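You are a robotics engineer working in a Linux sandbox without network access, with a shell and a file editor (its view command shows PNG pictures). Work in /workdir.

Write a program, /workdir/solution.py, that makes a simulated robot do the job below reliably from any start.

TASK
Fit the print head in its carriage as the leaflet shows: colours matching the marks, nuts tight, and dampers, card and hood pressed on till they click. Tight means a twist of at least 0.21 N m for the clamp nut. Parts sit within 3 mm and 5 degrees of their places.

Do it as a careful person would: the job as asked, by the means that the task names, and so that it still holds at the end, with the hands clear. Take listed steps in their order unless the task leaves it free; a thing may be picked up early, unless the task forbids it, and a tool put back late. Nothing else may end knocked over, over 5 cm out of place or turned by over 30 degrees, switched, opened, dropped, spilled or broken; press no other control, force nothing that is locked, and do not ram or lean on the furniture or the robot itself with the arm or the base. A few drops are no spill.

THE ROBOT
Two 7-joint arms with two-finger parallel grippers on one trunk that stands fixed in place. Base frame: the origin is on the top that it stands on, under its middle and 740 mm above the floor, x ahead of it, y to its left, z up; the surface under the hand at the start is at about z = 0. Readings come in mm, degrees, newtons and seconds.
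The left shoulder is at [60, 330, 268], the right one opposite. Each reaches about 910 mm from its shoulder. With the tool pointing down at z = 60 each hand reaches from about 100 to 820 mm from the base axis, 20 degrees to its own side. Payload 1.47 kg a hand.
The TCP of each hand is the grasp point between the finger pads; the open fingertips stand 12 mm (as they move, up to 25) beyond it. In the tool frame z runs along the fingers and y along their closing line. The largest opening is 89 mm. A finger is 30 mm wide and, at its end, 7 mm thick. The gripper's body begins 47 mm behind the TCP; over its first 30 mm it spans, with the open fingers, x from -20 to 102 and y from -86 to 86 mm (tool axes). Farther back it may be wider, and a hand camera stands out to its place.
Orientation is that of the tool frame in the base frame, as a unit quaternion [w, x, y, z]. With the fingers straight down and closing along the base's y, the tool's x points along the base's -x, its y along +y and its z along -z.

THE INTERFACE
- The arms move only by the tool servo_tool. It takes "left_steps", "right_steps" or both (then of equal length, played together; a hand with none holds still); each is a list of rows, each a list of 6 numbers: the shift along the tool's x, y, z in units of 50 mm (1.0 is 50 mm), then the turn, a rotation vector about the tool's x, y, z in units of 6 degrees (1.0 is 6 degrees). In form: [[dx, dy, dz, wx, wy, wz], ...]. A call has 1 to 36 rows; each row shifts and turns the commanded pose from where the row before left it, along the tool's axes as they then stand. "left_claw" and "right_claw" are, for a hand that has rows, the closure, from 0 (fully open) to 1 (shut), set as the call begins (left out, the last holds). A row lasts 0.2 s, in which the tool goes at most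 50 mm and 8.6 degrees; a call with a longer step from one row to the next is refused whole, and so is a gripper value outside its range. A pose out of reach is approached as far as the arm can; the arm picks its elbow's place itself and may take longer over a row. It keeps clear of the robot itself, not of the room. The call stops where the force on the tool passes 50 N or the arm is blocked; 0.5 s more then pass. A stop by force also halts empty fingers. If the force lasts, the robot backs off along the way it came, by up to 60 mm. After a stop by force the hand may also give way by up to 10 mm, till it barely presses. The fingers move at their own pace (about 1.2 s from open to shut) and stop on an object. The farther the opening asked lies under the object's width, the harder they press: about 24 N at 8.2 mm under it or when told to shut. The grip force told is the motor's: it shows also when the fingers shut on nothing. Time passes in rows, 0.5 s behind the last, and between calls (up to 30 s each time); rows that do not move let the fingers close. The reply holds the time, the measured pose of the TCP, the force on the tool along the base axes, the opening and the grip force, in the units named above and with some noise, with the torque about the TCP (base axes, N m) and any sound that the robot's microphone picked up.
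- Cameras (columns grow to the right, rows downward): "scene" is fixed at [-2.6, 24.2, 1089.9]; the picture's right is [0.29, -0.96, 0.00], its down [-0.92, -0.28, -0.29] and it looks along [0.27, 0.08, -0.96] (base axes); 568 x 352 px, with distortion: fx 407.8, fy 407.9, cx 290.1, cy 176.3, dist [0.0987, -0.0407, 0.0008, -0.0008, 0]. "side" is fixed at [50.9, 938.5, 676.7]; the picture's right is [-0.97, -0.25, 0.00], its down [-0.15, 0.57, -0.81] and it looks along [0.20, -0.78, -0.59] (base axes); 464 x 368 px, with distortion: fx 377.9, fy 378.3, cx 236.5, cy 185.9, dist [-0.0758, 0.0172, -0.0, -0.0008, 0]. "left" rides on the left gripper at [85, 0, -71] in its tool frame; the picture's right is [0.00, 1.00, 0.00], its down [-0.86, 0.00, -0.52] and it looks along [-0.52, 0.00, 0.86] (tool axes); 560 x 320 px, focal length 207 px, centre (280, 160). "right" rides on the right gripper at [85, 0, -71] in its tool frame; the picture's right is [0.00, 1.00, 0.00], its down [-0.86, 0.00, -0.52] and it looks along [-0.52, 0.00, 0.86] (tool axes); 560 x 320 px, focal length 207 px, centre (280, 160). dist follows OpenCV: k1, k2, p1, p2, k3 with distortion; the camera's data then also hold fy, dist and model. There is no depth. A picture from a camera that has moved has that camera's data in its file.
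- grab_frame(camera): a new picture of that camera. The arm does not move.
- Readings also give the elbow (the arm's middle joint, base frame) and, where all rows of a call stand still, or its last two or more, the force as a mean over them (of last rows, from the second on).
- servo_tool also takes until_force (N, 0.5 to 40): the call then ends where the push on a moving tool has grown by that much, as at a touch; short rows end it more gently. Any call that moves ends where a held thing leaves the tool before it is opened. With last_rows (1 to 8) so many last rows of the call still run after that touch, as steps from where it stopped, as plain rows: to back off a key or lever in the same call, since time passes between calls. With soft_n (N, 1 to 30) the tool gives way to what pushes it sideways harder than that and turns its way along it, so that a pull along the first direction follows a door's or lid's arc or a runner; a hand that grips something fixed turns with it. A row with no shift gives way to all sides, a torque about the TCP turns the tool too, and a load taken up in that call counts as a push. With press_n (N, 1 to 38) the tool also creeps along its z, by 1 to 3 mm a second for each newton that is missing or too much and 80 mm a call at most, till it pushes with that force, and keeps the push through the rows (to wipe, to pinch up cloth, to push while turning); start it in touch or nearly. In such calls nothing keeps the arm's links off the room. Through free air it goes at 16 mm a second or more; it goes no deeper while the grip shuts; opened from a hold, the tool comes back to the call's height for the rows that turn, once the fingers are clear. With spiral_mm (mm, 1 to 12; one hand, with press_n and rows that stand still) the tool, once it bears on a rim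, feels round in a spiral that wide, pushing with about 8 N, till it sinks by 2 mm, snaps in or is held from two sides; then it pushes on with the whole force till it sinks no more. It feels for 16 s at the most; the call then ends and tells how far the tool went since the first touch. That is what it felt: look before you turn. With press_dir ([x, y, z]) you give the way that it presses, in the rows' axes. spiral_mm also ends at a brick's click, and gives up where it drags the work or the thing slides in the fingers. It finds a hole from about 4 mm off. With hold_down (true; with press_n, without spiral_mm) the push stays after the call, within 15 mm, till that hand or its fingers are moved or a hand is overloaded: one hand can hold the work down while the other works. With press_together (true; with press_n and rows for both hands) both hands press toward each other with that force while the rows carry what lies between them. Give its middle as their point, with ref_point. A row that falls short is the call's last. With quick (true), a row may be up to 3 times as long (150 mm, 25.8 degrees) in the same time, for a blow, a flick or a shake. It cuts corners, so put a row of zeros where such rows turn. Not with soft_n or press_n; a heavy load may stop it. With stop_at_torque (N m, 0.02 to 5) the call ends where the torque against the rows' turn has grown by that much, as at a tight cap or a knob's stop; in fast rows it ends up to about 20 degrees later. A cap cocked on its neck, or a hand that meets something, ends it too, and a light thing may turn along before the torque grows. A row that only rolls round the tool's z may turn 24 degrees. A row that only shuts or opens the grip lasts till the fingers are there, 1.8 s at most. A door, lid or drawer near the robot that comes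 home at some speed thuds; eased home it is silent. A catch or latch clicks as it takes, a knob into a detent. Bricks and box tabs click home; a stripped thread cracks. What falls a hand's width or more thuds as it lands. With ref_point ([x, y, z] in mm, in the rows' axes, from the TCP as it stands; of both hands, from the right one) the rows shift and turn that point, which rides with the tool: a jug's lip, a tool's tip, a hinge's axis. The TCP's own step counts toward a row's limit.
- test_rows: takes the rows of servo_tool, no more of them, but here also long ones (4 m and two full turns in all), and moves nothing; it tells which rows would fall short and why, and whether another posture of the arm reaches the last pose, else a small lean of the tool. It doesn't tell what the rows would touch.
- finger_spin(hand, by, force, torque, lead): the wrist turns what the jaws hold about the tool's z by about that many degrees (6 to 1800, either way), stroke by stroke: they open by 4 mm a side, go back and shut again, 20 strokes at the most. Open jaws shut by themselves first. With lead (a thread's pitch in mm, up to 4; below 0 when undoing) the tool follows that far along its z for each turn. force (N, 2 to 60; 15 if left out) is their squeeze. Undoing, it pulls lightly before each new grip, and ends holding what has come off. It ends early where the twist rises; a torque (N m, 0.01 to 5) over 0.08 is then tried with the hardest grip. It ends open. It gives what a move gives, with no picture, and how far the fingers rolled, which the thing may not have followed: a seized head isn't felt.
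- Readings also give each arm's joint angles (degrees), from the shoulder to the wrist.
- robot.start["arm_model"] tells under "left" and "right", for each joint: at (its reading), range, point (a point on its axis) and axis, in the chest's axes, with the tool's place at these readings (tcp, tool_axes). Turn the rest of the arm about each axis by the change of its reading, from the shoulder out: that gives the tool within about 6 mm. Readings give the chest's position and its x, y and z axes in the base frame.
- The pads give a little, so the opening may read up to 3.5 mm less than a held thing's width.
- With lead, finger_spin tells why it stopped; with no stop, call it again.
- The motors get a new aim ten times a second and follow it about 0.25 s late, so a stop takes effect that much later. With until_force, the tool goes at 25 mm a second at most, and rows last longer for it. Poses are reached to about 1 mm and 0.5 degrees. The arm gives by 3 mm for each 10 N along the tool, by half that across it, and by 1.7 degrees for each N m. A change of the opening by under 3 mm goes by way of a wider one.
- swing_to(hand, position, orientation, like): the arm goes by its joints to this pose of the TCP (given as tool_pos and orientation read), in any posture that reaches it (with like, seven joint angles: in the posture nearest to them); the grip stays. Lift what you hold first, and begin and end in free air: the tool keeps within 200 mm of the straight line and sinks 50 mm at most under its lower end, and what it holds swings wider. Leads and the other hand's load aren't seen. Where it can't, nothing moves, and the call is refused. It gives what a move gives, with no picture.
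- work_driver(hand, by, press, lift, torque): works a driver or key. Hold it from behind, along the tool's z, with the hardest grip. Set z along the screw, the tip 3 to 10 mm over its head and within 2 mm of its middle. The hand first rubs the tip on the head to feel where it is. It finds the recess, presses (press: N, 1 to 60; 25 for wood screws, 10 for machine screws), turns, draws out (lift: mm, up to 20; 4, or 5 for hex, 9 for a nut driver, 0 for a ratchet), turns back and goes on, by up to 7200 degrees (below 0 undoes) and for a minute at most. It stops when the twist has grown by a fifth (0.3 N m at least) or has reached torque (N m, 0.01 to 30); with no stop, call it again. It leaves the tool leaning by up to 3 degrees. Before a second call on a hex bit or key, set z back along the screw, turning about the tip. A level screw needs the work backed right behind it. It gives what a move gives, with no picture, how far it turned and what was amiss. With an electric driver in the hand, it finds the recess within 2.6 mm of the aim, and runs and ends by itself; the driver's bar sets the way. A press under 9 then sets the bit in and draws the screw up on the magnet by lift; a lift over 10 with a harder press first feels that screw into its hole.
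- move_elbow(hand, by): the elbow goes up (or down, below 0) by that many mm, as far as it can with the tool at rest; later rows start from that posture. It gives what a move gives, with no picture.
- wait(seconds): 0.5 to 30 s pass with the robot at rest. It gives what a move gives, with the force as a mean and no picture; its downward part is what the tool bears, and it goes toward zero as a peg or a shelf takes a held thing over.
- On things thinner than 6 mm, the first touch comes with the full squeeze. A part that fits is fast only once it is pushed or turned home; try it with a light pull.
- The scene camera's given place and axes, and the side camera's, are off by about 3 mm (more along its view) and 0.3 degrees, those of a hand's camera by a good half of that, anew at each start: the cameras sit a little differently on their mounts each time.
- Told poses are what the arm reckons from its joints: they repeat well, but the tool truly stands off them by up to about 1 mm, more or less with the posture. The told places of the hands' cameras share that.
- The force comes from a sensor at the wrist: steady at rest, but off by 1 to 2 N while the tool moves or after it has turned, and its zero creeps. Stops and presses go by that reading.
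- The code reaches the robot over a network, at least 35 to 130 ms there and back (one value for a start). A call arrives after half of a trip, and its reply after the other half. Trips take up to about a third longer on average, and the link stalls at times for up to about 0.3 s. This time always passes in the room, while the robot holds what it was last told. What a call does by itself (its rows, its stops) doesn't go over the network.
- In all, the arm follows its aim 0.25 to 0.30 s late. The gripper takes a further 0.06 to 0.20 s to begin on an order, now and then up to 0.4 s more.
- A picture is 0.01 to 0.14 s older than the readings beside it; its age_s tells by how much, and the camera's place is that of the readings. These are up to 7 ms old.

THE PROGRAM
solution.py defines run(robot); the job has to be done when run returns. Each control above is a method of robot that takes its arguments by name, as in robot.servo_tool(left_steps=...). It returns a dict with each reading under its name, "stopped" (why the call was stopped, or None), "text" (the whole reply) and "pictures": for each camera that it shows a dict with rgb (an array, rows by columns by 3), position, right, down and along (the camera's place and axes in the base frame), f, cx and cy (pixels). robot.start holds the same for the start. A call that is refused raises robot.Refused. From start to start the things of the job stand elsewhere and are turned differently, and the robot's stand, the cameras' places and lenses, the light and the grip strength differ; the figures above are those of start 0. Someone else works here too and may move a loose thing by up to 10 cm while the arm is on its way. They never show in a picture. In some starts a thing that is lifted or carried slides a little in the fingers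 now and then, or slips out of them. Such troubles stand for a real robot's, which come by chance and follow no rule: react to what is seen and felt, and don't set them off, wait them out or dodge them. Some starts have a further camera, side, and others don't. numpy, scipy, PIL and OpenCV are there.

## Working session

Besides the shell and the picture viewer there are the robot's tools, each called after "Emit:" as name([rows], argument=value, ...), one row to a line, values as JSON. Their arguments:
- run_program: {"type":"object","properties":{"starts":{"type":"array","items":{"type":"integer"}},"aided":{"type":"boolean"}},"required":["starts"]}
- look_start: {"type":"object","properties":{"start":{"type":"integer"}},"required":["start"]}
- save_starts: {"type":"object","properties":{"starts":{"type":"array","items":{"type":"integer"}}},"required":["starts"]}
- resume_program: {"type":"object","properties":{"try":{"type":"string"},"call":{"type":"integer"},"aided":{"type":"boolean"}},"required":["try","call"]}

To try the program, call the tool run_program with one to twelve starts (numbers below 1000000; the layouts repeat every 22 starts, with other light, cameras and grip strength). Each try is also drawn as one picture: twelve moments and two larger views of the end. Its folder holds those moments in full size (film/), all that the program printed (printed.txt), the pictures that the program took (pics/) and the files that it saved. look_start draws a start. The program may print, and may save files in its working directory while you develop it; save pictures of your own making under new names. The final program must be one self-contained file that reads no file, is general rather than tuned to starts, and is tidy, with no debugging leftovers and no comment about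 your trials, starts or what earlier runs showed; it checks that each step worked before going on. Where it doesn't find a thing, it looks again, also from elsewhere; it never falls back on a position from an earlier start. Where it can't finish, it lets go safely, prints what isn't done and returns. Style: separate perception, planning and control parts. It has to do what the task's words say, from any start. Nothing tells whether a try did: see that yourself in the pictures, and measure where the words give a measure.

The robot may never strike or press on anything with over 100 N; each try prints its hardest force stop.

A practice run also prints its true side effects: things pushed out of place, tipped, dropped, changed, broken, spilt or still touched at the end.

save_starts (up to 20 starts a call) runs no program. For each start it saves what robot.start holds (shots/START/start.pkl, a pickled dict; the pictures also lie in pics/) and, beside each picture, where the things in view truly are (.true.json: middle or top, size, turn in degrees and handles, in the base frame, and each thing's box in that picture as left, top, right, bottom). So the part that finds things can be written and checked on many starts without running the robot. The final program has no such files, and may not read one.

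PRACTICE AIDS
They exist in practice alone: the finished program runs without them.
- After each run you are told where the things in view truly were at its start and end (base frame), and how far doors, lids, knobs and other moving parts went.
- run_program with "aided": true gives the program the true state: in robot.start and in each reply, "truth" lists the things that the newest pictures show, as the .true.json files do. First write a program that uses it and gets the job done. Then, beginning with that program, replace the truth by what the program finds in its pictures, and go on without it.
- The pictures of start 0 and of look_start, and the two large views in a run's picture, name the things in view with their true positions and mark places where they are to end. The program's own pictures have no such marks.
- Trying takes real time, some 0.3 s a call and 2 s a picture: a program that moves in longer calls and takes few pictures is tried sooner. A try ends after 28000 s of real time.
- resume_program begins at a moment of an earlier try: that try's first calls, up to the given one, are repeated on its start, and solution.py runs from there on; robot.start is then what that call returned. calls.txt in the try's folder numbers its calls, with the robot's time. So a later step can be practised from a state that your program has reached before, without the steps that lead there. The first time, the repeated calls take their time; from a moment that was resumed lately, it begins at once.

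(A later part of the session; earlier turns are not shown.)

```bash
cd /workdir; cat src/24_examine.py src/26_scene.py src/30_space.py
```

```text
FREE = (3, 3, 3, 8, 8, 8)  # Spreads for a body that may shift and turn every way.


def judged(evidence, body, others, spreads, reaches=(5, 3, 2), axes=np.eye(4)):
    body, support = refine([each.view for each in evidence], body, others, spreads, reaches, axes)
    return Finding(body, likeness(evidence, body), support)


def levelled(body):
    """The body with the face that is nearest to level set level, and on the bench if it nearly is."""
    up = max([side * axis for axis in body.pose[:3, :3].T for side in (-1, 1)], key=lambda axis: axis[2])
    body = Body(body.shape, about(middle_of(body), turn_onto(up, Z)) @ body.pose)
    return Body(body.shape, shift(z=-lowest_of(body) if lowest_of(body) < 2.5 else 0) @ body.pose)


def rolled_level(body):
    """A round body, rolled about its axis so that its x is level."""
    x, y = body.pose[2, :2]
    return Body(body.shape, body.pose @ turn(Z * math.degrees(math.atan2(-x, y))))


def displacement(body, other):
    """How far apart two poses of a body put any point of it."""
    return np.linalg.norm(apply(body.pose - other.pose, body.shape.points), axis=1).max()


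def examine(evidence, kind, guess, others):
    """The pose of a thing near this guess from close views, however it lies or leans."""
    shape, width = SHAPES[kind], KINDS[kind].width
    findings = [judged(evidence, guess, others, FREE)]
    if merit_of(findings[0]) < CERTAIN or tilt_of(findings[0].body.pose) > 5:
        bodies = []
        for lie in KINDS[kind].lies:
            rest = shift(z=max(lowest_of(guess), 0)) @ resting(shape, lie)
            guesses = scattered(rest, middle_of(guess), width / 3, 400)
            pose = best_pose(evidence, shape, guesses, (2, 2, 2, *[250 / width] * 3))
            bodies += [Body(shape, pose @ about(shape.middle, turn(half))) for half in (0 * X, 180 * X, 180 * Z)
                       if kind == "head" or not half[2]]
        bodies.sort(key=lambda body: -sum(each.rate_exactly(body) for each in evidence)[0])
        findings += [judged(evidence, body, others, FREE) for body in bodies[:4]]
    best = max(findings, key=lambda finding: merit_of(finding) + min(lowest_of(finding.body) + 2, 0) / 30)
    level = levelled(best.body)
    flat = judged(evidence, level, others, (3, 3, 2 * (lowest_of(level) > 1), 0, 0, 6), (3, 2))
    if displacement(level, best.body) < 3.5 or merit_of(flat) > merit_of(best) - 0.02:
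        best = flat
    body = Body(shape, shift(z=max(-lowest_of(best.body), 0)) @ best.body.pose)
    return best._replace(body=rolled_level(body) if kind == "nut" else body)


class Eyes:
    """Takes pictures and keeps the scene up to date with them."""

    def __init__(self, rig, scene):
        self.rig, self.scene = rig, scene
        self.mounts = {camera: np.eye(4) for camera in rig.cameras}
        self.fixed_cameras = [camera for camera in self.mounts if camera not in ("left", "right")]
        self.phantoms = []

    def view(self, camera):
        return View(self.rig.picture(camera), camera, self.mounts[camera], self.rig.bodies())

    def overview(self):
        return [self.view(camera) for camera in self.mounts]

    def _evidence(self, views, *without):
        return [Evidence(view, self.scene.bodies(*without)) for view in views]

    def _evidence_round(self, views, name, body, margin):
        """Evidence for a window round one thing, which is quicker."""
        room = Body(Shape([block(*(body.shape.high - body.shape.low)[:2] + 2 * margin, -margin,
                                 body.shape.high[2] + margin, "any")]), body.pose)
        return [Evidence(view, self.scene.bodies(name), view.window(room)) for view in views if view.window(room)]

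    def find_workplace(self, views):
        """Finds the carriage, the leaflet and the bench's edges; tells whether it did."""
        evidence = self._evidence(views, *self.scene.things)
        carriage = find_anywhere(evidence, "carriage", grid_of(np.eye(4), (-100, 850), (-800, 800), 16), [])
        if carriage is None or merit_of(carriage) < LIKELY:
            return False
        self.scene.things["carriage"] = carriage.body
        self.find_surroundings(views)
        return True

    def find_surroundings(self, views):
        evidence = self._evidence(views, "leaflet")
        self.scene.things["leaflet"] = find_leaflet(evidence, self.scene.carriage)
        for each in evidence:
            each.add(self.scene.things["leaflet"])
        self.scene.bench = find_bench(evidence, self.scene.carriage)

    def calibrate(self, views):
        """Learns from its views of the carriage how a camera sits; a hand's camera also places the carriage."""
        camera, carriage = views[0].camera, self.scene.things["carriage"]
        if camera in self.fixed_cameras:
            self.mounts[camera], _ = calibrate(views, carriage, np.zeros(6), (3, 3, 6, 0.3, 0.3, 0.3))
        else:
            carriage = find_at(self._evidence(views, "carriage"), "carriage", middle_of(carriage), []).body
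            self.mounts[camera], self.scene.things["carriage"] = calibrate(
                views, carriage, (10, 10, 0, 0, 0, 5), (2, 2, 2, 0.25, 0.25, 0.25))

    def missing(self):
        names = [name for kind in KINDS for name in ([f"{kind} 1", f"{kind} 2"] if kind == "nut" else [kind])]
        return [name for name in names if name not in self.scene.things]

    def _find(self, name, evidence):
        kind, places = kind_of(name), self.scene.ground(self.scene.grid(self.scene.bench, 25, 5.0))
        return find_anywhere(evidence, kind, places + Z * SHAPES[kind].middle[2], self.scene.bodies(name),
                             [place for each, place in self.phantoms if each == kind])

    def find_missing(self, views):
        evidence = self._evidence(views) if self.missing() else []
        for name in self.missing():
            finding = self._find(name, evidence)
            if finding and merit_of(finding) > LIKELY:
                self.scene.things[name] = finding.body
                for each in evidence:
                    each.add(finding.body)

    def examine(self, name, views):
        """Places a thing exactly from close views, or forgets it if it isn't there; tells which."""
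        finding = Finding(self.scene.things[name], 0, 0)
        for _ in range(3):
            guess = finding.body
            evidence = self._evidence_round(views, name, guess, 30)
            finding = examine(evidence, kind_of(name), guess, self.scene.bodies(name)) if evidence else finding
            if finding.likeness <= 0 or norm(middle_of(finding.body) - middle_of(guess)) < 8:
                break
        if merit_of(finding) > LIKELY + 0.03:
            self.scene.things[name] = finding.body
        else:
            self.scene.lose(name, middle_of(self.scene.things[name]))
        return name in self.scene.things

    def review(self, name, views):
        """Examines a thing and its loose neighbours, and follows up whatever else has left its place."""
        for each in set(self.scene.loose()) - {name}:
            body = self.scene.things[each]
            if likeness(self._evidence_round(views, each, body, 5), body) < -0.2:
                finding = self._find(each, self._evidence(views, each))
                if finding and merit_of(finding) > (SURE - 0.1 if displacement(finding.body, body) < 250 else CERTAIN):
                    self.scene.things[each] = finding.body
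        for each in self.scene.neighbours(name, 60):
            body = self.scene.things[each]
            if not self.examine(each, views) and likeness(self._evidence_round(views, each, body, 5), body) > -0.2:
                self.scene.things[each] = body
        found = self.examine(name, views)
        self.find_missing(views)
        return found

    def follow(self, name, view):
        """The thing as one close view shows it, or as known if that is unclear; None if it has gone."""
        body, others = self.scene.things[name], self.scene.bodies(name)
        finding = judged(self._evidence_round([view], name, body, 10), body, others, (2, 2, 0, 0, 0, 3))
        if finding.likeness < 0.12:
            return None
        return finding.body if merit_of(finding) > LIKELY + 0.05 else body

    def just_gripped(self, name, view, held, tool):
        """Where a part is between the fingers, before it is lifted."""
        evidence, others = self._evidence_round([view], name, held, 20), self.scene.bodies(name)
        finding = judged(evidence, held, others, (1, 0.3, 0.02, 0.02, 0.02, 0.2), (4, 2), tool)
        return finding.body if merit_of(finding) > LIKELY else held

    def slid(self, name, view, held, tool):
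        """Where a held part is now if it has slid along the pads, else None. The simpler account is preferred."""
        def worth(finding):
            return finding.support + 0.4 * finding.likeness

        evidence, others = self._evidence_round([view], name, held, 35), self.scene.bodies(name)
        steady = judged(evidence, held, others, (0.1, 0.1, 0, 0, 0, 0), (2,), tool)
        sunk = max((judged(evidence, Body(held.shape, shift(z=-depth) @ held.pose), others, (0, 0.1, 2, 0, 0, 0),
                           (3, 2), tool) for depth in range(0, 28, 4)), key=worth)
        free = max((judged(evidence, start, others, (4, 0.1, 6, 0, 8, 0), (12, 8, 5, 3, 2), tool)
                    for start in (held, sunk.body)), key=worth)
        moved = free if worth(free) > worth(sunk) + 0.05 else sunk
        before, after = (view.project(apply(body.pose, body.shape.skin[0])) for body in (held, moved.body))
        plain = np.linalg.norm(after - before, axis=1).mean() > 2 and worth(moved) > worth(steady) + 0.2
        return moved.body if plain else None

    def carriage_in(self, view, name, held):
        """The carriage's pose as this view shows it, which shares the errors of the hand's own pose."""
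        others = [*self.scene.bodies(name, "carriage"), held]
        body, support = refine([view], self.scene.things["carriage"], others, (2, 2, 0.1, 0, 0, 0.3), (4, 3, 2))
        return body.pose if support > 0.25 else self.scene.carriage


class Scene:
    """What is known of the things on the bench."""

    def __init__(self):
        self.things, self.last_places, self.fitted = {}, {}, set()
        self.bench = self.footing = None

    def lose(self, name, place):
        """Forgets a thing that was last known to be here."""
        del self.things[name]
        self.last_places[name] = place

    def bodies(self, *without):
        return [body for name, body in self.things.items() if name not in without]

    @property
    def carriage(self):
        return self.things["carriage"].pose

    def seat(self, name):
        return self.carriage @ SEATS[name].pose

    @property
    def wall(self):
        """Everything behind the leaflet counts as wall."""
        if "leaflet" not in self.things:
            return Body(WALL, shift(z=-2000))
        foot = apply(inverse(self.carriage), place_of(self.things["leaflet"].pose))
        return Body(WALL, self.carriage @ shift(y=foot[1] + 205))

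    def loose(self):
        return [name for name in self.things if name in SEATS and name not in self.fitted]

    def open_catches(self):
        """The fitted parts that are held by a catch and can be got at."""
        return self.fitted & ({"card", "hood"} if "hood" in self.fitted else {"card", *INKS})

    def neighbours(self, name, reach):
        """The loose parts within this gap of a thing, the nearest first."""
        around = Boxes([self.things[name]])
        gaps = {each: around.gap(Boxes([self.things[each]]), reach) for each in self.loose() if each != name}
        return sorted((each for each in gaps if gaps[each] < reach), key=gaps.get)

    def misfit(self, name, pose):
        """How far a part at this pose is beside its seat, above it, and turned from it."""
        offset = inverse(self.seat(name)) @ pose
        turned = min(norm(turn_of(offset @ symmetry)) for symmetry in symmetries_of(name))
        return norm(offset[:2, 3]), offset[2, 3], tilt_of(offset) if kind_of(name) == "nut" else turned

    def on_seat(self, name):
        """Whether a part has found its seat, though it may not be home yet."""
        beside, above, turned = self.misfit(name, self.things[name].pose)
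        return beside < 2.5 and above < SEATS[name].catch + 1 and turned < 6

    def note_footing(self, feet):
        """The bench surely reaches as far as these feet and the things that stand on it now."""
        points = np.vstack([apply(pose, shape.points) for shape, pose in [*feet, *self.bodies()]])
        points = apply(inverse(self.carriage), points[np.abs(points[:, 2]) < 5])
        self.footing = [(column.min(), column.max()) for column in points.T[:2]]

    def grid(self, area, margin, cell):
        """Places over an area that is given by its limits along the carriage's x and y."""
        xs, ys = (np.add(limits, (margin, -margin)) for limits in area)
        return grid_of(self.carriage, xs, ys, 0, cell)

    def ground(self, places):
        """These places, raised onto whatever stands there."""
        eye, flat = Z * 1e5, places.reshape(-1, 3)
        depths = [shape.cast(apply(inverse(pose), eye), unit(flat - eye) @ pose[:3, :3])[0]
                  for shape, pose in self.bodies("leaflet", *self.loose())]
        heights = np.maximum(np.linalg.norm(flat - eye, axis=1) - np.min(depths, axis=0), 0)
        return places + heights.reshape(*places.shape[:-1], 1) * Z


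# ======================================================================================
# Planning
# ======================================================================================

DOWN = turn(Y * 180)
FAR = 40.0
# Gaps to keep on the way: to the bench, to the things on it, to all that is large, to the wall, to the arm itself.
TRAVEL_GAPS = np.array([50.0, 14, 16, 10, 26])
WORK_GAPS = np.array([-np.inf, -np.inf, 13, 3, 25])


class Boxes:
    """Bodies as a heap of blocks and rods, for telling gaps."""

    def __init__(self, bodies):
        self.centres = np.vstack([apply(pose, shape.centres) for shape, pose in bodies])
        self.axes = np.array([pose[:3, :3] for shape, pose in bodies for _ in shape.solids])
        self.halves = np.vstack([shape.halves for shape, _ in bodies])
        self.radial = np.vstack([shape.radial for shape, _ in bodies])
        self.extents = self._reach(np.s_[:], np.eye(3)[None])
        self.lowest = (self.centres - self.extents)[:, 2].min()

    def _reach(self, index, directions):
        parts, radial = np.abs(directions @ self.axes[index]) * self.halves[index, None], self.radial[index, None]
        return (parts * (1 - radial)).sum(2) + np.sqrt((parts * parts * radial).sum(2))

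    def gap(self, other, most=FAR):
        """The gap between the two heaps is at least this; below zero they may overlap."""
        apart = (np.abs(self.centres[:, None] - other.centres) - self.extents[:, None] - other.extents).max(2)
        mine, theirs = np.nonzero(apart < most)
        if not len(mine):
            return most
        between = (self.centres[mine] - other.centres[theirs])[:, None]
        a, b = self.axes[mine].transpose(0, 2, 1), other.axes[theirs].transpose(0, 2, 1)
        faces = np.concatenate([a, b], axis=1)
        spokes = between - faces * (faces * between).sum(2, keepdims=True)
        edges = np.cross(a[:, :, None], b[:, None]).reshape(-1, 9, 3)
        directions = unit(np.concatenate([faces, spokes, edges], axis=1) + 1e-9)
        gaps = np.abs((directions * between).sum(2)) - self._reach(mine, directions) - other._reach(theirs, directions)
        return min(most, np.maximum(gaps.max(1), apart[mine, theirs]).min())


def effort(posture, other):
    """About the seconds that a swing between two postures takes, beyond its start."""
    return np.abs(np.subtract(posture, other)).max(-1) / 50


class Space:
    """The room that one arm has to move in."""

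    def __init__(self, linkage, things, large, wall):
        self.linkage, self.blinds = linkage, [*things, *large]
        self.things, self.large, self.wall = Boxes(things), Boxes(large), Boxes([wall])

    def gaps(self, posture, opening, load=None):
        """The gaps as in TRAVEL_GAPS. The load's pose is in the tool frame."""
        bodies = self.linkage.bodies(posture, opening)
        if load:
            bodies.append(Body(load.shape, bodies[-1].pose @ load.pose))
        arm = Boxes(bodies[2:])
        return np.array([arm.lowest, arm.gap(self.things), arm.gap(self.large), arm.gap(self.wall),
                         Boxes(bodies[6:]).gap(Boxes(bodies[:4]))])

    def hand_gap(self, tool, opening):
        """The fingers' gap to the things; the rest of the hand has to keep farther off."""
        fingers, palm = (Boxes([body]) for body in hand_bodies(tool, opening))
        return min(fingers.gap(self.things, 12), palm.gap(self.things, 16) - 4, palm.lowest - 5,
                   fingers.gap(self.large, 16) - 4, palm.gap(self.large, 20) - 8)

    def posture_for(self, tool, opening, near=None, load=None, leeway=0):
        """A free posture for this tool pose, like `near` if that is given, and its cost."""
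        postures, costs = self.linkage.postures(tool)
        unlike = np.zeros(len(costs)) if near is None else 10 * effort(postures, near)
        for index in np.argsort(costs + unlike)[:9:3]:
            gaps = self.gaps(postures[index], opening, load)
            if (gaps >= WORK_GAPS - 2 * leeway).all():
                return postures[index], costs[index] + (FAR - gaps[2:].min()) / 10
        return None, np.inf

    def in_sight(self, eye, point, radius):
        rays = unit(point + radius * 0.5 * np.array([X, -X, Y, -Y]) - eye)
        return all(shape.cast(apply(inverse(pose), eye), rays @ pose[:3, :3])[0].min() > norm(point - eye) - 2 * radius
                   for shape, pose in self.blinds)

    def route(self, start, end, opening, load=None):
        """Postures from start to end with free swings between them, or None."""
        if self.gaps(end, opening)[2] < WORK_GAPS[2] - 5:
            return None
        return Journey(self, start, end, opening, load).route() or Journey(self, start, end, opening, load, 0).route()


class Journey:
    """The search for a way between two postures.

    Where these are cramped, the gaps to keep start as narrow, and widen by so much for each second away from them.
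    """

    def __init__(self, space, start, end, opening, load=None, widening=10):
        self.space, self.linkage, self.ends = space, space.linkage, [start, end]
        self.opening, self.load, self.widening = opening, load, widening
        self.end_gaps = [space.gaps(posture, opening, load) for posture in self.ends]

    def free(self, posture):
        narrowed = [gaps + self.widening * effort(posture, end) for gaps, end in zip(self.end_gaps, self.ends)]
        needed = np.min([TRAVEL_GAPS, *narrowed], axis=0) - 3
        return (self.space.gaps(posture, self.opening, self.load) >= needed).all()

    @staticmethod
    def _steps(start, end):
        count = max(3, int(np.abs(end - start) @ [10, 10, 8, 9, 4, 5, 2] / 22))
        return start + np.outer(np.arange(count + 1) / count, end - start)

    def passable(self, start, end):
        steps = self._steps(start, end)
        coarse_first = sorted(range(1, len(steps) - 1), key=lambda k: -(k & -k))
        return all(self.free(steps[k]) for k in coarse_first)

    def _detours(self):
        """Postures to pass through: each end raised, and the arm drawn up at the ends and between them."""
        headings, postures = [self.linkage.heading(end) for end in self.ends], []
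        for end, heading in zip(self.ends, headings):
            raised = [shift(z=rise) @ self.linkage.tool(end) for rise in (35, 80, 170)]
            postures += [self.space.posture_for(tool, self.opening, end, self.load)[0] for tool in raised]
            postures += [self.linkage.drawn_up(each, fold, end[6])
                         for each in (heading, np.mean(headings)) for fold in FOLDS]
            postures.append(np.r_[self.linkage.drawn_up(heading, FOLDS[0], 0)[:4], end[4:]])
        return [posture for posture in postures if posture is not None and self.free(posture)]

    def _explore(self):
        """Grows random ways from both ends till two meet, and gives the postures on them."""
        random, trees = np.random.default_rng(0), [[[end]] for end in self.ends]
        headings = [self.linkage.heading(end) for end in self.ends]
        for _ in range(500):
            near = trees[0][random.integers(len(trees[0]))][-1]
            heading = random.uniform(min(headings) - 40, max(headings) + 40)
            far = self.linkage.drawn_up(heading, random.choice(FOLDS), random.uniform(-170, 170))
            aim = near + (far - near) * random.choice([0, 0.5, 1]) + random.normal(0, 20, 7)
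            aim = np.clip(aim, self.linkage.limits[0] + 5, self.linkage.limits[1] - 5)
            for tree in trees:
                way = min(tree, key=lambda way: norm(way[-1] - aim))
                steps = self._steps(way[-1], aim)
                reached = len(list(itertools.takewhile(self.free, steps[1:])))
                aim = steps[reached]
                tree.append(way + [aim] if reached else way)
            if reached == len(steps) - 1:
                return trees[0][-1][1:] + trees[1][-1][1:-1]
            trees.reverse()
        return []

    def _shortest(self, stops):
        """The quickest free way through any of these postures, or None. A load is kept low."""
        nodes = self.ends + stops
        tolls = [0, 0] + [1 + place_of(self.linkage.tool(stop))[2] / (60 if self.load else 400) for stop in stops]
        queue, reached = [(0, 0, [0])], set()
        while queue:
            _, spent, way = heapq.heappop(queue)
            here = way[-1]
            if here in reached or len(way) > 1 and not self.passable(nodes[way[-2]], nodes[here]):
                continue
            if here == 1:
                return [nodes[index] for index in way[1:]]
            reached.add(here)
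            for there in set(range(len(nodes))) - reached:
                cost = spent + effort(nodes[here], nodes[there]) + tolls[there]
                heapq.heappush(queue, (cost + effort(nodes[there], nodes[1]), cost, way + [there]))
        return None

    def route(self):
        if self.passable(*self.ends):
            return self.ends[1:]
        detours = self._detours()
        return self._shortest(detours) or self._shortest(detours + self._explore())
```

```bash
cd /workdir; cat src/32_plan.py src/40_control.py
```

```text
# The tool's pose in a part's frame.
Grasp = namedtuple("Grasp", "pose width cost")
# A tool pose at a part, the opening to use there, and the pose and posture to come from.
Visit = namedtuple("Visit", "tool opening above posture cost")
# An arm to work with, the other's posture meanwhile, and the room that this leaves.
Setup = namedtuple("Setup", "arm parking space cost leeway")
Taker = namedtuple("Taker", "setup grasps visit")
Plan = namedtuple("Plan", "cost name arm parking grasp pick put target")

LIFT = 56.0
FAIR_COST, WORST_COST = 18, 40  # Above the first, another way is sought; above the second, a plan is of no use.
LEEWAYS = (1.5, 5.0)  # How far the hand may cut into its gaps: as a rule, and where there is no other way.
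ASIDES = (0, 5, -5, 14, -14, 32, -32, 50, -50)  # How far off a part's middle the pads may sit.

# The faces by which each kind of part may be held: the axis to close along, and the box between the faces.
HOLDS = {
    "head": [(1, (-66, -22, 0), (66, 22, 24))],
    "frame": [(1, (-66, -28, 0), (66, 28, 7.5)), (1, (74, -14, 0), (99, 14, 7.5)), (1, (-99, -14, 0), (-74, 14, 7.5))],
    "nut": [(1, (-6, -14, 4), (6, 14, 20))], "hood": [(1, (-60, -24.5, 0), (60, 24.5, 38))],
    "card": [(1, (-25, -6, 26), (25, 6, 46)), (0, (-25, -6, 0), (25, 6, 46))],
    **{ink: [(axis, (-7, -15, 0), (7, 15, 36)) for axis in (1, 0)] for ink in INKS},
}


@functools.lru_cache(maxsize=None)
def grasps_of(kind):
    """Tool poses in the part's frame, from all round, with a cost for how poorly they hold."""
    grasps = []
    for (axis, low, high), side, pitch in itertools.product(HOLDS[kind], (-1, 1), range(0, 360, 15)):
        size, closing = np.subtract(high, low), side * np.eye(3)[axis]
        frame = shift(*np.add(low, high) / 2)
        frame[:3, :3] = np.column_stack([np.cross(closing, -Z), closing, -Z]) @ turn(Y * pitch)[:3, :3]
        ticks = [[0] if k == axis else (np.arange(24) / 24 - 23 / 48) * size[k] for k in range(3)]
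        across, _, along = (np.array(list(itertools.product(*ticks))) @ frame[:3, :3]).T
        half = np.abs(frame[:3, :3].T) @ size / 2
        for depth, aside in itertools.product(np.arange(min(2 * half[2] - 1.2, 28), 5, -3), ASIDES):
            under_pad = (np.abs(across - aside) < 15) & (along < depth - half[2])
            area = under_pad.mean() * size.prod() / size[axis]
            centred = kind == "nut" and pitch == 0 or frame[0, 3] != 0
            if area > 90 and abs(aside) < (1 if centred else half[0]):
                pose = frame @ shift(aside, 0, depth - half[2] - fingertip(size[axis]))
                grasps.append(Grasp(pose, size[axis], 600 / area + abs(aside + frame[0, 3]) / 12))
    return grasps


def lean_of(tools):
    return np.degrees(np.arccos(np.clip(-tools[..., 2, 2], -1, 1)))


def clear_of_bench(tools, widths):
    x, y, z, height = tools[:, 2].T
    return (lean_of(tools) < 63) & (height + z * fingertip(widths) - 15 * np.abs(x) - (widths / 2 + 11) * np.abs(y) > 1)


def lane(start, end, width, beyond):
    """The room over a strip of the bench from one place to somewhat beyond another."""
    way = (end - start)[:2]
    strip = Shape([block(norm(way) + beyond, width, 0, 750, "any", x=(norm(way) + beyond) / 2)])
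    return Boxes([Body(strip, flat_pose(*start[:2], heading_of(way)))])


class Planner:
    """Chooses arms, grasps and postures from what is known of the scene."""

    def __init__(self, scene, arms):
        self.scene, self.arms = scene, arms
        self.failures = []

    def other(self, arm):
        return next(each for each in self.arms if each is not arm)

    def _tall_things(self):
        return [*POLE, *filter(None, [self.scene.things.get("leaflet")])]

    def space(self, arm, without=None, other_posture=None):
        other = self.other(arm)
        standing = other.linkage.bodies(other.posture if other_posture is None else other_posture, other.opening)
        things = [POLE[0], *self.scene.bodies(without, "leaflet")]
        return Space(arm.linkage, things, [*self._tall_things(), *standing], self.scene.wall)

    def parkings(self, arm, places):
        """A few postures that keep this arm out of the other's way to these places, the best first."""
        own, other = arm.linkage, self.other(arm).linkage
        lanes = [lane(other.shoulder, place, 260, 130) for place in [*places, np.mean(places, axis=0)]]
        turned_away = other.drawn_up(heading_of(other.shoulder - own.shoulder), FOLDS[1], 0)
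        space_now, space = self.space(arm), self.space(arm, other_posture=turned_away)
        postures = [own.drawn_up(each, fold, arm.posture[6]) for each in range(-160, 161, 20) for fold in FOLDS[1:3]]

        def worth(posture):
            body = Boxes(own.bodies(posture, arm.opening)[2:])
            gaps = [body.gap(each, 160) for each in lanes]
            cramped = np.maximum(TRAVEL_GAPS - space.gaps(posture, arm.opening), 0).sum()
            barred = (space_now.gaps(posture, arm.opening) < TRAVEL_GAPS).any()
            trouble = effort(posture, arm.posture) + 3 * barred + self._doubt(arm, own.tool(posture))
            return (np.mean(gaps) + min(gaps)) / 2 - 12 * trouble - 50 * cramped

        def open_to(posture):
            start = own.drawn_up(heading_of(places[-1] - own.shoulder), posture[[1, 3]], posture[6])
            return Journey(space, start, posture, arm.opening, widening=0).passable(start, posture)

        postures.sort(key=worth, reverse=True)
        chosen = []
        for posture in postures[:16]:
            if len(chosen) < 3 and all(abs(posture[0] - each[0]) > 35 for each in chosen) and open_to(posture):
                chosen.append(posture)
        return chosen or postures[:1]

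    def retreat(self, arm):
        """The parking posture that is the farthest from the other arm."""
        return self.parkings(arm, [arm.linkage.shoulder * (1, 0.7, 0) + 150 * side * X for side in (-1, 1)])[0]

    def looks(self, arm, point, distance, count, radius=25):
        """Postures from which the arm's camera sees a point from different sides."""
        space, options, chosen = self.space(arm), [], []
        leans = [(0, 0, 0), (0, 20, 0), (0, -25, 0), (25, 0, 0), (-25, 0, 0)]
        for yaw, lean, stretch in itertools.product(range(0, 360, 30), leans, (1, 1.3, 1.7)):
            in_focus = CAMERA_PLACE + CAMERA_AIM * distance * stretch
            tool = shift(*point) @ turn(Z * yaw) @ DOWN @ turn(lean) @ shift(*-in_focus)
            postures, costs = arm.linkage.postures(tool)
            if len(costs) and costs[0] < 3:
                options.append((costs[0] + norm(lean) / 7 + 9 * stretch + self._doubt(arm, tool), postures[0], tool))
        posture = arm.posture
        while options and len(chosen) < count:
            options.sort(key=lambda option: -option[0] - effort(option[1], posture))
            _, candidate, tool = options.pop()
            eye = apply(tool, CAMERA_PLACE)
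            if (space.gaps(candidate, WIDEST) >= TRAVEL_GAPS + 4).all() and space.in_sight(eye, point, radius):
                chosen.append(candidate)
                posture = candidate
                options = [o for o in options if angle_between(apply(o[2], CAMERA_PLACE) - point, eye - point) > 38]
        return chosen

    def _doubt(self, arm, tool):
        """A cost for tool poses like those that have failed."""
        return sum(13.0 for failed_arm, pose in self.failures if failed_arm is arm
                   and norm(place_of(pose) - place_of(tool)) < 25 and norm(turn_of(inverse(pose) @ tool)) < 12)

    def _visit(self, setup, tool, width, way_out, spares):
        """How the hand gets to this tool pose and opens there by one of the spares, or None."""
        arm, space, above = setup.arm, setup.space, shift(*way_out) @ tool
        gaps = [min(space.hand_gap(tool, width + spare), spare / 2) for spare in spares]
        gap, opening = min(max(gaps), space.hand_gap(tool, width)), width + spares[int(np.argmax(gaps))]
        if (gap < -setup.leeway or space.hand_gap(shift(*way_out / 2) @ tool, opening) < -setup.leeway
                or space.hand_gap(above, opening) < 8 - setup.leeway):
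            return None
        posture, cost = space.posture_for(tool, opening, leeway=setup.leeway)
        over = None if posture is None else space.posture_for(above, opening, posture)[0]
        if over is None or effort(over, posture) > 0.8:
            return None
        return Visit(tool, opening, above, over, cost + max(5 - gap, 0) ** 2 / 4 + self._doubt(arm, above))

    def _setups(self, name, busy, leeway=LEEWAYS[0]):
        """Each arm with the room that it has once the other has made way; a change of arms costs more."""
        places, setups = [middle_of(self.scene.things[each]) for each in (name, "carriage")], []
        for arm, other in itertools.permutations(self.arms):
            parkings = self.parkings(other, places)
            if arm is busy:
                parkings = [other.posture, *(each for each in parkings if effort(each, other.posture) > 0.1)]
            for rank, parking in enumerate(parkings[:3]):
                cost = 1.5 * rank + 3 * (arm is not busy)
                setups.append(Setup(arm, parking, self.space(arm, name, parking), cost, leeway))
        return sorted(setups, key=lambda setup: setup.cost)

    def _takers(self, name, pose, setups):
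        """For each setup in reach: the grasps of a part at this pose, the best first, and their visits on demand."""
        turns = symmetries_of(name)[:6] if kind_of(name) == "nut" else [np.eye(4)]
        grasps = [grasp._replace(pose=each @ grasp.pose) for each in turns for grasp in grasps_of(kind_of(name))]
        poses, widths, costs = (np.array(column) for column in zip(*grasps))
        costs = np.where(clear_of_bench(pose @ poses, widths), costs + lean_of(pose @ poses) / 15, np.inf)
        order = np.argsort(costs)[:np.isfinite(costs).sum()]
        grasps = Grasp(poses[order], widths[order], costs[order])

        def pick(setup, index):
            tool = pose @ grasps.pose[index]
            return self._visit(setup, tool, grasps.width[index], -60 * tool[:3, 2], (16, 8))

        return [Taker(setup, grasps, functools.cache(functools.partial(pick, setup)))
                for setup in setups if norm(place_of(pose) - setup.arm.linkage.shoulder) < 950]

    def _best_plan(self, name, takers, targets, seating, bound):
        """The cheapest way to take a part to one of these poses; for seating, the tool points straight down there."""
        best = None
        for (setup, grasps, visit), target in itertools.product(takers, targets):
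            tools = target @ grasps.pose
            costs = setup.cost + grasps.cost + lean_of(tools) / 15
            costs[~clear_of_bench(tools, grasps.width) | seating & (lean_of(tools) > 2)] = np.inf
            for index in np.argsort(costs):
                if costs[index] >= bound:
                    break
                pick, grasp = visit(index), Grasp(*(column[index] for column in grasps))
                if pick and costs[index] + pick.cost < bound:
                    put = self._visit(setup, tools[index], grasp.width, Z * LIFT, (12, 7))
                    cost = put and costs[index] + pick.cost + put.cost + 0.3 * effort(pick.posture, put.posture)
                    if put and seating and kind_of(name) == "nut":
                        cost += max(abs(put.posture[6]) - 80, 0) / 15
                    if put and cost < bound:
                        best, bound = Plan(cost, name, setup.arm, setup.parking, grasp, pick, put, target), cost
        return best

    def _fitting(self, name, takers):
        """A plan that takes a part straight to its seat, or None."""
        targets = [self.scene.seat(name) @ symmetry for symmetry in symmetries_of(name)]
        return self._best_plan(name, takers, targets, True, WORST_COST)

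    def pressing(self, name, busy):
        """The setup and the visit by which the shut fingertips come down on a fitted part's top, or None."""
        shape, pose = self.scene.things[name]
        top = pose @ shift(z=shape.high[2] + fingertip(0))
        for setup in self._setups(name, busy):
            visits = [self._visit(setup, top @ turn(Z * yaw) @ DOWN, 0, Z * 25, (0,)) for yaw in range(0, 360, 90)]
            if any(visits):
                now = setup.arm.posture
                return setup, min(filter(None, visits), key=lambda visit: visit.cost + effort(visit.posture, now) / 5)
        return None

    def _clearings(self, name, arm):
        """Free places, well within the bench, that this arm has an open way to; the best first."""
        scene, body, foot = self.scene, self.scene.things[name], arm.linkage.shoulder * (1, 1, 0)
        low = Boxes([*scene.bodies(name), *POLE, self.other(arm).linkage.foot])
        tall = Boxes([*self._tall_things(), scene.wall, self.other(arm).linkage.foot])
        radius = norm(body.shape.high - body.shape.low) / 2
        disc, options, places = Shape([rod(2 * radius, 0, 120, "any")]), [], []
        for place in scene.grid(scene.footing, radius + 20, 30).reshape(-1, 3):
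            reach = norm(place - foot)
            gap = 260 < reach < 640 and Boxes([Body(disc, shift(*place))]).gap(low, 60)
            if gap > 8:
                openness = gap / 20 + lane(foot, place, 0, 0).gap(tall, 200) / 50
                remoteness = norm(place - middle_of(body)) / 400 + abs(reach - 450) / 80
                options.append((remoteness - openness, place))
        for _, place in sorted(options, key=lambda option: option[0]):
            if all(norm(place - chosen) > 70 for chosen in places):
                places.append(place)
        return places[:8]

    def _settings(self, name, takers, lies):
        """Plans that set a part down in the open in one of these ways, at the better places first."""
        clearings = {arm: self._clearings(name, arm) for arm in self.arms}
        while any(clearings.values()):
            plans = []
            for arm in filter(clearings.get, self.arms):
                place, own = clearings[arm].pop(0), [taker for taker in takers if taker.setup.arm is arm]
                inward, found = (arm.linkage.shoulder - place) * (1, 1, 0), []
                for lie, yaw in itertools.product(lies, range(0, 360, 45)):
                    target = flat_pose(*place[:2], yaw) @ resting(SHAPES[kind_of(name)], lie)
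                    if not any(lie) or angle_between(target[:3, 2], inward) < 35:
                        bound = min([plan.cost + 1.5 for plan in found], default=WORST_COST)
                        found += filter(None, [self._best_plan(name, own, [target], False, bound)])
                plans += sorted(found, key=lambda plan: plan.cost)[:3]
            yield from sorted(plans, key=lambda plan: plan.cost)

    def _standing(self, name, setups, takers):
        """A plan that sets a part down upright where it can be fitted from, or None."""
        return next((plan for plan in self._settings(name, takers, UPRIGHT)
                     if self._fitting(name, self._takers(name, plan.target, setups))), None)

    def _laying(self, name, setups, takers):
        """A plan that lays a part on its side where it can be stood up from, or None."""
        return next((plan for plan in self._settings(name, takers, ON_SIDE + ON_OTHER_SIDE + ON_END + ON_OTHER_END)
                     if self._standing(name, setups, self._takers(name, plan.target, setups))), None)

    def next_move(self, name, busy):
        """The plan that brings a part nearest to its seat, or None.

        That is to the seat itself; else upright into the open; else onto its side with its top toward the arm;
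        else a neighbour out of its way.
        """
        for leeway, each in itertools.product(LEEWAYS, [name, *self.scene.neighbours(name, 45)]):
            pose, setups = self.scene.things[each].pose, self._setups(each, busy, leeway)
            takers = self._takers(each, pose, setups)
            direct = each == name and self._fitting(each, takers)
            if direct and (direct.cost < FAIR_COST or self.scene.on_seat(name)):
                return direct
            plans = [direct, self._standing(each, setups, takers)]
            if not any(plans) and tilt_of(pose) > 30:
                plans = [self._laying(each, setups, takers)]
            if any(plans):
                return min(filter(None, plans), key=lambda plan: plan.cost)
        return None


# ======================================================================================
# Control
# ======================================================================================

TOUCH, BUMP = 5.0, 15.0  # The forces that end a move toward a thing, and away from it.


class Mishap(Exception):
    """Something did not go as planned; the step may be tried again."""


class Rig:
    """The link to the robot, with its newest readings. A catch clicks as it takes, and pops as it lets go."""

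    def __init__(self, robot):
        self.robot, self.readings, self.cameras = robot, dict(robot.start), list(robot.start["pictures"])
        self.arms = [Arm(self, name) for name in ("left", "right")]
        self.clicks = self.pops = 0

    def call(self, control, **arguments):
        try:
            reply = getattr(self.robot, control)(**arguments)
        except self.robot.Refused as refusal:
            raise Mishap(f"{control} was refused: {refusal}") from None
        self.readings.update(reply)
        heard = str(reply.get("heard"))
        self.clicks += "click" in heard or "snap" in heard
        self.pops += "pop" in heard
        return reply

    def picture(self, camera):
        """A new picture. A hand's camera is placed by its tool, once that has come to rest."""
        place = {}
        for arm in self.arms:
            if arm.name == camera:
                self.call("wait", seconds=0.5)
                place["position"] = apply(arm.tool, CAMERA_PLACE)
        return {**self.call("grab_frame", camera=camera)["pictures"][camera], **place}

    def bodies(self):
        return [*POLE, *(body for arm in self.arms for body in arm.linkage.bodies(arm.posture, arm.opening))]


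class Arm:
    """One arm's readings and plain moves. `aim` is the tool pose that it was last sent to."""

    def __init__(self, rig, name):
        self.rig, self.name = rig, name
        self.linkage = Linkage(rig.readings["arm_model"][name], rig.readings["chest position"])
        self.aim = self.tool

    def reading(self, what):
        return np.array(self.rig.readings[f"{self.name}_{what}"], float)

    @property
    def tool(self):
        pose = shift(*self.reading("tool_pos"))
        pose[:3, :3] = Rotation.from_quat(np.roll(self.reading("orientation"), -1)).as_matrix()
        return pose

    @property
    def posture(self):
        return self.reading("joint angles")

    @property
    def opening(self):
        return float(np.clip(self.reading("opening"), 0, WIDEST))

    def _rows_to(self, target, step):
        way, rotation = place_of(target) - place_of(self.aim), turn_of(inverse(self.aim) @ target)
        count = min(36, max(1, math.ceil(norm(way) / step), math.ceil(norm(rotation) / 3)))
        poses = [shift(*way * k / count) @ self.aim @ turn(rotation * k / count) for k in range(count + 1)]
        changes = [inverse(before) @ after for before, after in itertools.pairwise(poses)]
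        return {f"{self.name}_steps": [np.r_[place_of(each) / 50, turn_of(each) / 6].tolist() for each in changes]}

    def _still_row(self):
        return {f"{self.name}_steps": [[0.0] * 6]}

    def reaches(self, target):
        return "fall short" not in self.rig.call("test_rows", **self._rows_to(target, 20))["text"]

    def glide(self, target, force=TOUCH, step=5.0):
        """Goes straight to a tool pose, by so many mm a row, or till it meets this force."""
        reply = self.rig.call("servo_tool", **self._rows_to(target, step), until_force=force)
        way, rest = unit(place_of(target) - place_of(self.aim) + 1e-9), place_of(target) - place_of(self.tool)
        if not reply["stopped"] and norm(rest) < 5:
            self.aim = target
        elif "row's line" in reply["text"] and norm(turn_of(inverse(self.aim) @ target)) < 0.5:
            self.aim = shift(*-way * (way @ rest)) @ target
        else:
            self.aim = self.tool
        return reply

    def feel_round(self, radius):
        """Presses lightly straight down and feels round in a spiral for the way in."""
        down = -self.aim[2, :3]
        self.rig.call("servo_tool", **self._still_row(), press_n=8, spiral_mm=radius, press_dir=down.tolist())
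        self.aim = self.tool

    def open_to(self, opening):
        closure = float(np.clip(1 - opening / WIDEST, 0, 1))
        self.rig.call("servo_tool", **self._still_row(), **{f"{self.name}_claw": closure})

    def swing(self, posture, halvings=3):
        """Goes by the joints to a posture, in parts where the tool would stray far from the straight line."""
        start, target = self.posture, self.linkage.tool(posture)
        stray = place_of(self.linkage.tool((start + posture) / 2)) - (place_of(self.tool) + place_of(target)) / 2
        if not halvings or norm(stray) < 120 and stray[2] > -30:
            try:
                reply = self.rig.call(
                    "swing_to", hand=self.name, position=place_of(target).tolist(), like=posture.tolist(),
                    orientation=np.roll(Rotation.from_matrix(target[:3, :3]).as_quat(), 1).tolist())
            except Mishap:
                if not halvings:
                    raise
            else:
                self.aim = self.tool if reply["stopped"] else target
                if reply["stopped"]:
                    raise Mishap(f"a swing was stopped: {reply['stopped']}")
                return
        self.swing((start + posture) / 2, halvings - 1)
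        self.swing(posture, halvings - 1)

    def spin(self, **arguments):
        reply = self.rig.call("finger_spin", hand=self.name, **arguments)
        self.aim = self.tool
        return reply


class Pilot:
    """Takes the arms about. One works at a time, while the other keeps out of its way."""

    def __init__(self, rig, planner):
        self.arms, self.planner, self.busy = rig.arms, planner, None

    def travel(self, arm, posture, name=None, load=None):
        """Goes to a posture, with the named part as a load whose pose is in the tool frame."""
        space = self.planner.space(arm, name)
        try:
            if not any(self._follow(arm, space.route(arm.posture, posture, arm.opening, load)) for _ in range(3)):
                raise Mishap("the arm does not keep to its way")
        except Mishap:
            self.planner.failures.append((arm, arm.linkage.tool(posture)))
            raise

    @staticmethod
    def _follow(arm, way):
        """Swings from posture to posture as long as the arm puts its elbow and wrist there; tells whether it did."""
        if way is None:
            raise Mishap("there is no free way")
        for stop in way:
            arm.swing(stop)
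            if np.abs(np.subtract(arm.linkage.frames(stop), arm.linkage.frames(arm.posture))).max() > 40:
                return False
        return True

    def park(self, arm, posture):
        """Where the other arm bars the way to the parking posture, that one draws back first."""
        if effort(posture, arm.posture) > 0.1:
            if self.planner.space(arm).route(arm.posture, posture, arm.opening) is None:
                other = self.planner.other(arm)
                self.travel(other, self.planner.retreat(other))
            self.travel(arm, posture)

    def take_turn(self, arm, parking):
        """This arm is to work next, with the other parked in this posture."""
        self.park(self.planner.other(arm), parking)
        self.busy = arm

    def make_way(self, arm, places):
        self.park(arm, self.planner.parkings(arm, places)[0])

    def arms_for(self, place):
        """The arms, the one that is handier for this place first."""
        def awkwardness(arm):
            reach = norm((place - arm.linkage.shoulder)[:2])
            return max(230 - reach, (reach - 520) / 2, 0) + (0 if arm is self.busy else 25)

        return sorted(self.arms, key=awkwardness)
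```

```bash
cd /workdir; cat src/42_hand.py src/50_job.py
```

```text
NUT_TORQUE, THREAD_PITCH = 0.3, 1.0
CLICK_FORCES = (12, 20, 30)
GIVE = 0.8  # The arm gives by less than so many mm for each newton.


def press_on(name, pilot):
    """Presses on a fitted part with the shut fingertips, so that its catch takes again; tells whether it was there."""
    way = pilot.planner.pressing(name, pilot.busy)
    if way is None:
        raise Mishap(f"there is no way to press the {name}")
    setup, visit = way
    arm = setup.arm
    pilot.take_turn(arm, setup.parking)
    pilot.travel(arm, visit.posture)
    if arm.opening > 1:
        arm.open_to(0)
    arm.glide(shift(z=-8) @ visit.tool, step=3)
    on_top = abs(place_of(arm.tool - visit.tool)[2]) < 7
    if on_top:
        arm.glide(shift(z=-GIVE * CLICK_FORCES[0]) @ arm.aim, CLICK_FORCES[0], 1.5)
    arm.glide(visit.above, BUMP)
    return on_top


class Carry:
    """Carries out one plan: takes a part, and fits it or sets it down. `held` is its pose in the tool frame."""

    def __init__(self, plan, pilot, eyes):
        self.plan, self.arm, self.name = plan, plan.arm, plan.name
        self.pilot, self.eyes, self.scene = pilot, eyes, eyes.scene
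        self.shape, self.origin = self.scene.things[self.name]
        self.held, self.clicks_before, self.pops_before = None, self.arm.rig.clicks, self.arm.rig.pops

    def run(self):
        """Whatever happens, the hand ends empty and clear."""
        try:
            self.take()
            if self.scene.on_seat(self.name):
                self.finish()
            elif self.scene.misfit(self.name, self.plan.target)[0] < 1:
                self.bring(self.plan.put)
                self.insert()
                self.finish()
            else:
                self.bring(self.plan.put)
                self.set_down(self.plan.target, self.plan.put)
        finally:
            self.put_back()

    @property
    def body(self):
        return Body(self.shape, self.arm.tool @ self.held)

    @property
    def height(self):
        """How far the held part is above its seat."""
        return self.scene.misfit(self.name, self.body.pose)[1]

    def holding(self):
        return abs(self.arm.opening - self.plan.grasp.width) < 4

    def clicked(self):
        return self.arm.rig.clicks > self.clicks_before

    def move(self, tool, force=TOUCH, step=5.0):
        """Glides with the part in hand, and gives the reply."""
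        reply = self.arm.glide(tool, force, step)
        if not self.holding():
            raise Mishap(f"the {self.name} has left the fingers")
        return reply

    def take(self):
        arm, pick = self.arm, self.plan.pick
        self.pilot.take_turn(arm, self.plan.parking)
        arm.open_to(pick.opening)
        self.pilot.travel(arm, pick.posture)
        body = self.eyes.follow(self.name, self.eyes.view(arm.name))
        try:
            if body is None:
                raise Mishap(f"the {self.name} is not where it was")
            self.close_on(shift(*place_of(body.pose) - place_of(self.origin)) @ pick.tool)
        except Mishap:
            self.pilot.planner.failures.append((arm, pick.above))
            arm.open_to(pick.opening)
            arm.glide(pick.above, BUMP)
            raise
        held = inverse(arm.tool) @ body.pose
        middle = apply(held, self.shape.middle)
        self.held = shift(y=-middle[1]) @ about(middle, turn_onto(held[:3, :3] @ self.plan.grasp.pose[:3, 1], Y)) @ held
        view = self.eyes.view(arm.name)
        self.held = inverse(arm.tool) @ self.eyes.just_gripped(self.name, view, self.body, arm.tool).pose

    def close_on(self, tool):
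        if not self.arm.reaches(tool):
            raise Mishap(f"the {self.name} is out of reach that way")
        self.arm.glide(tool)
        if norm(place_of(self.arm.tool) - place_of(tool)) > 3:
            raise Mishap(f"the fingers met something on the way to the {self.name}")
        self.arm.open_to(0)
        if not self.holding():
            raise Mishap(f"the fingers missed the {self.name}")

    def bring(self, visit, lift=LIFT):
        if self.move(shift(z=lift) @ self.arm.aim, BUMP)["stopped"]:
            raise Mishap(f"the {self.name} does not come free")
        self.pilot.travel(self.arm, visit.posture, self.name, Body(self.shape, self.held))

    def look(self):
        """A view from the hand; takes note if the part has slid in the fingers."""
        view = self.eyes.view(self.arm.name)
        if not self.holding():
            raise Mishap(f"the {self.name} has left the fingers")
        body = self.eyes.slid(self.name, view, self.body, self.arm.tool)
        if body:
            self.held = inverse(self.arm.tool) @ body.pose
        return view

    def let_go(self, opening):
        self.scene.things[self.name], self.held = self.body, None
        self.arm.open_to(opening)
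        self.arm.glide(self.arm.aim @ shift(z=-60), BUMP)

    def set_down(self, target, visit):
        self.look()
        tool = target @ inverse(self.held)
        if not self.move(shift(z=12) @ tool)["stopped"]:
            self.move(shift(z=-8) @ tool, step=2)
        self.let_go(visit.opening)

    def put_back(self):
        """Gets rid of a held part: where it came from, or else on whatever is under it."""
        if self.held is None:
            return
        try:
            if self.holding():
                self.bring(self.plan.pick, np.clip(place_of(self.plan.put.above - self.arm.tool)[2], 1, LIFT))
                self.set_down(self.origin, self.plan.pick)
        except Mishap:
            if self.holding():
                self.arm.glide(shift(z=-lowest_of(self.body) - 5) @ self.arm.aim)
                self.let_go(self.plan.put.opening)
        if self.held is not None:
            self.scene.lose(self.name, middle_of(self.body))
            self.arm.glide(shift(z=40) @ self.arm.aim, BUMP)

    def line_up(self, height):
        """Looks at part and carriage, goes to this height over the seat, and gives the tool's pose for the seat."""
        view = self.look()
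        error = self.held @ self.plan.grasp.pose
        would_wobble = kind_of(self.name) == "nut" and max(norm(self.held[:2, 3]), tilt_of(error)) > 2.5
        if norm(turn_of(error)) > 6 or would_wobble:
            raise Mishap(f"the {self.name} is crooked in the fingers")
        carriage = self.eyes.carriage_in(view, self.name, self.body)
        seated = carriage @ inverse(self.scene.carriage) @ self.plan.target @ inverse(self.held)
        if self.move(shift(z=height) @ seated)["stopped"]:
            raise Mishap(f"something is in the way of the {self.name}")
        return seated

    def insert(self):
        """Lowers the part onto its seat; where it lands on a rim or pin, feels for the way in."""
        _, entry, catch = SEATS[self.name]
        self.line_up(entry + 10)
        for _ in range(3):
            seated = self.line_up(entry + 4)
            self.move(shift(z=-6) @ seated, step=2)
            if catch < self.height < entry + 3:
                self.arm.feel_round(4)
                self.move(shift(z=-self.height - 6) @ self.arm.aim, step=2)
            if self.name == "hood" and self.arm.rig.pops > self.pops_before:
                raise Mishap("a catch has let go under the hood")
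            if self.height < catch:
                return
            self.move(shift(z=entry + 10 - self.height) @ self.arm.aim, BUMP)
        raise Mishap(f"the {self.name} does not go in")

    def tighten(self):
        """Screws the nut down till the wrist feels the full twist; tells whether that was at the thread's end."""
        for _ in range(5):
            if "rose to the torque" in self.arm.spin(by=1800, force=20, torque=NUT_TORQUE, lead=THREAD_PITCH)["text"]:
                return self.height < 4
        return False

    def click_home(self):
        """Presses ever harder till the part has clicked; if no click is heard, tries it with a light pull."""
        for force in CLICK_FORCES:
            if not self.clicked():
                self.move(shift(z=-self.height - GIVE * force) @ self.arm.aim, force, 1.5)
        return self.clicked() or bool(self.move(shift(z=5) @ self.arm.aim, 2.5, 0.5)["stopped"])

    def finish(self):
        """Makes the part fast in its seat, lets go, and sees that it is there."""
        kind, scene = kind_of(self.name), self.scene
        only_laid_in = kind in ("head", "frame")
        fast = only_laid_in or (self.tighten() if kind == "nut" else self.click_home())
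        self.let_go(self.plan.put.opening)
        if not fast:
            raise Mishap(f"the {self.name} is not fast")
        scene.things[self.name] = Body(self.shape, self.plan.target)
        seen = self.eyes.follow(self.name, self.eyes.view(self.arm.name))
        if only_laid_in and (seen is None or scene.misfit(self.name, seen.pose)[0] > 3):
            raise Mishap(f"the {self.name} is not seen in its seat")
        scene.things[self.name] = seen if only_laid_in else scene.things[self.name]
        scene.fitted.add(self.name)


# ======================================================================================
# The job
# ======================================================================================

ATTEMPTS = 10


class Job:
    """Finds the things and has them fitted one after the other."""

    def __init__(self, robot):
        self.rig, self.scene = Rig(robot), Scene()
        self.eyes, self.planner = Eyes(self.rig, self.scene), Planner(self.scene, self.rig.arms)
        self.pilot = Pilot(self.rig, self.planner)
        self.unsure = set()  # Fitted parts whose catch may have let go.

    def look(self, place, distance, count, arms=None, radius=25):
        """Views of a place from so many sides, by the first arm that can take them."""
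        views, carriage = [], self.scene.things.get("carriage")
        places = [place, middle_of(carriage)] if carriage else [place]
        for arm in arms or self.pilot.arms_for(place):
            with contextlib.suppress(Mishap):
                self.pilot.make_way(self.planner.other(arm), places)
            self.pilot.busy = arm
            for posture in self.planner.looks(arm, place, distance, count - len(views), radius):
                with contextlib.suppress(Mishap):
                    self.pilot.travel(arm, posture)
                    if arm.opening < WIDEST - 5:
                        arm.open_to(WIDEST)
                    views.append(self.eyes.view(arm.name))
            if len(views) == count:
                break
        return views

    def find_workplace(self):
        """Looks for the carriage as the arms stand, then from high up ahead; gives the views that show it."""
        for side in (None, 1, -1, 0):
            views = [] if side is None else self.look(330 * X + 300 * side * Y, 480, 2, radius=60)
            views += self.eyes.overview()
            if self.eyes.find_workplace(views):
                return views
        raise Mishap("the carriage is not to be seen")

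    def survey(self):
        """Finds the workplace, calibrates the cameras on the carriage, and finds the parts."""
        views = self.find_workplace()
        middle = middle_of(self.scene.things["carriage"])
        for arm in self.pilot.arms_for(middle)[::-1]:
            close = self.look(middle, 250, 4, [arm], 60)
            if close:
                self.eyes.calibrate(close)
            self.pilot.make_way(arm, [middle])
            views += close + [self.eyes.view("scene")]
        for camera in self.eyes.fixed_cameras:
            self.eyes.calibrate([view for view in views if view.camera == camera])
        self.eyes.find_surroundings(views)
        self.eyes.find_missing(views)
        self.scene.note_footing([arm.linkage.foot for arm in self.rig.arms])

    def search(self, name):
        """Looks for a thing that is not known: round its last place, then all over the bench."""
        last = self.scene.last_places.get(name, place_of(self.scene.carriage)) * (1, 1, 0)
        grid = self.scene.grid(self.scene.bench, 230, 260).reshape(-1, 3)
        for place in [last, *sorted(grid, key=lambda place: norm(place - last))]:
            self.eyes.find_missing(self.look(place, 300, 2, radius=60) + [self.eyes.view("scene")])
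            if name in self.scene.things:
                return
        self.eyes.phantoms.clear()
        raise Mishap(f"the {name} is not to be found")

    def locate(self, name):
        """Takes a close look at a thing, wherever it now is."""
        for _ in range(5):
            if name not in self.scene.things:
                self.search(name)
            place = middle_of(self.scene.things[name])
            if self.eyes.review(name, self.look(place, 200, 2)):
                return
            self.eyes.phantoms.append((kind_of(name), place))
        raise Mishap(f"the {name} is not where it seemed")

    def advance(self, name):
        """Brings a part one move nearer to being fitted."""
        self.locate(name)
        plan = self.planner.next_move(name, self.pilot.busy)
        if plan is None:
            raise Mishap(f"there is no way to take the {name}")
        Carry(plan, self.pilot, self.eyes).run()

    def secure(self, name):
        """Presses a fitted part home once more; if it isn't felt in its seat, it has to be fitted anew."""
        if not press_on(name, self.pilot):
            self.scene.fitted.remove(name)
        self.unsure.remove(name)

    def undone(self):
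        return [name for name in SEATS if name not in self.scene.fitted or name in self.unsure]

    def assemble(self):
        """Works on the first part that isn't done, till none is left."""
        attempts = Counter()
        while self.undone():
            name, pops = self.undone()[0], self.rig.pops
            step = self.secure if name in self.unsure else self.advance
            attempts[name, step] += 1
            if attempts[name, step] > ATTEMPTS:
                raise Mishap(f"the {name} could not be fitted")
            try:
                step(name)
            except Mishap as mishap:
                print(f"Trying again: {mishap}.")
            if self.rig.pops > pops:
                self.unsure |= self.scene.open_catches()

    def withdraw(self):
        if self.pilot.busy and "carriage" in self.scene.things:
            with contextlib.suppress(Mishap):
                self.pilot.make_way(self.pilot.busy, [place_of(self.scene.carriage)])


def run(robot):
    job = Job(robot)
    try:
        job.survey()
        job.assemble()
        print("All parts are fitted.")
    except Mishap as mishap:
        print(f"Stopped: {mishap}. Not done: {', '.join(job.undone())}.")
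    job.withdraw()
```

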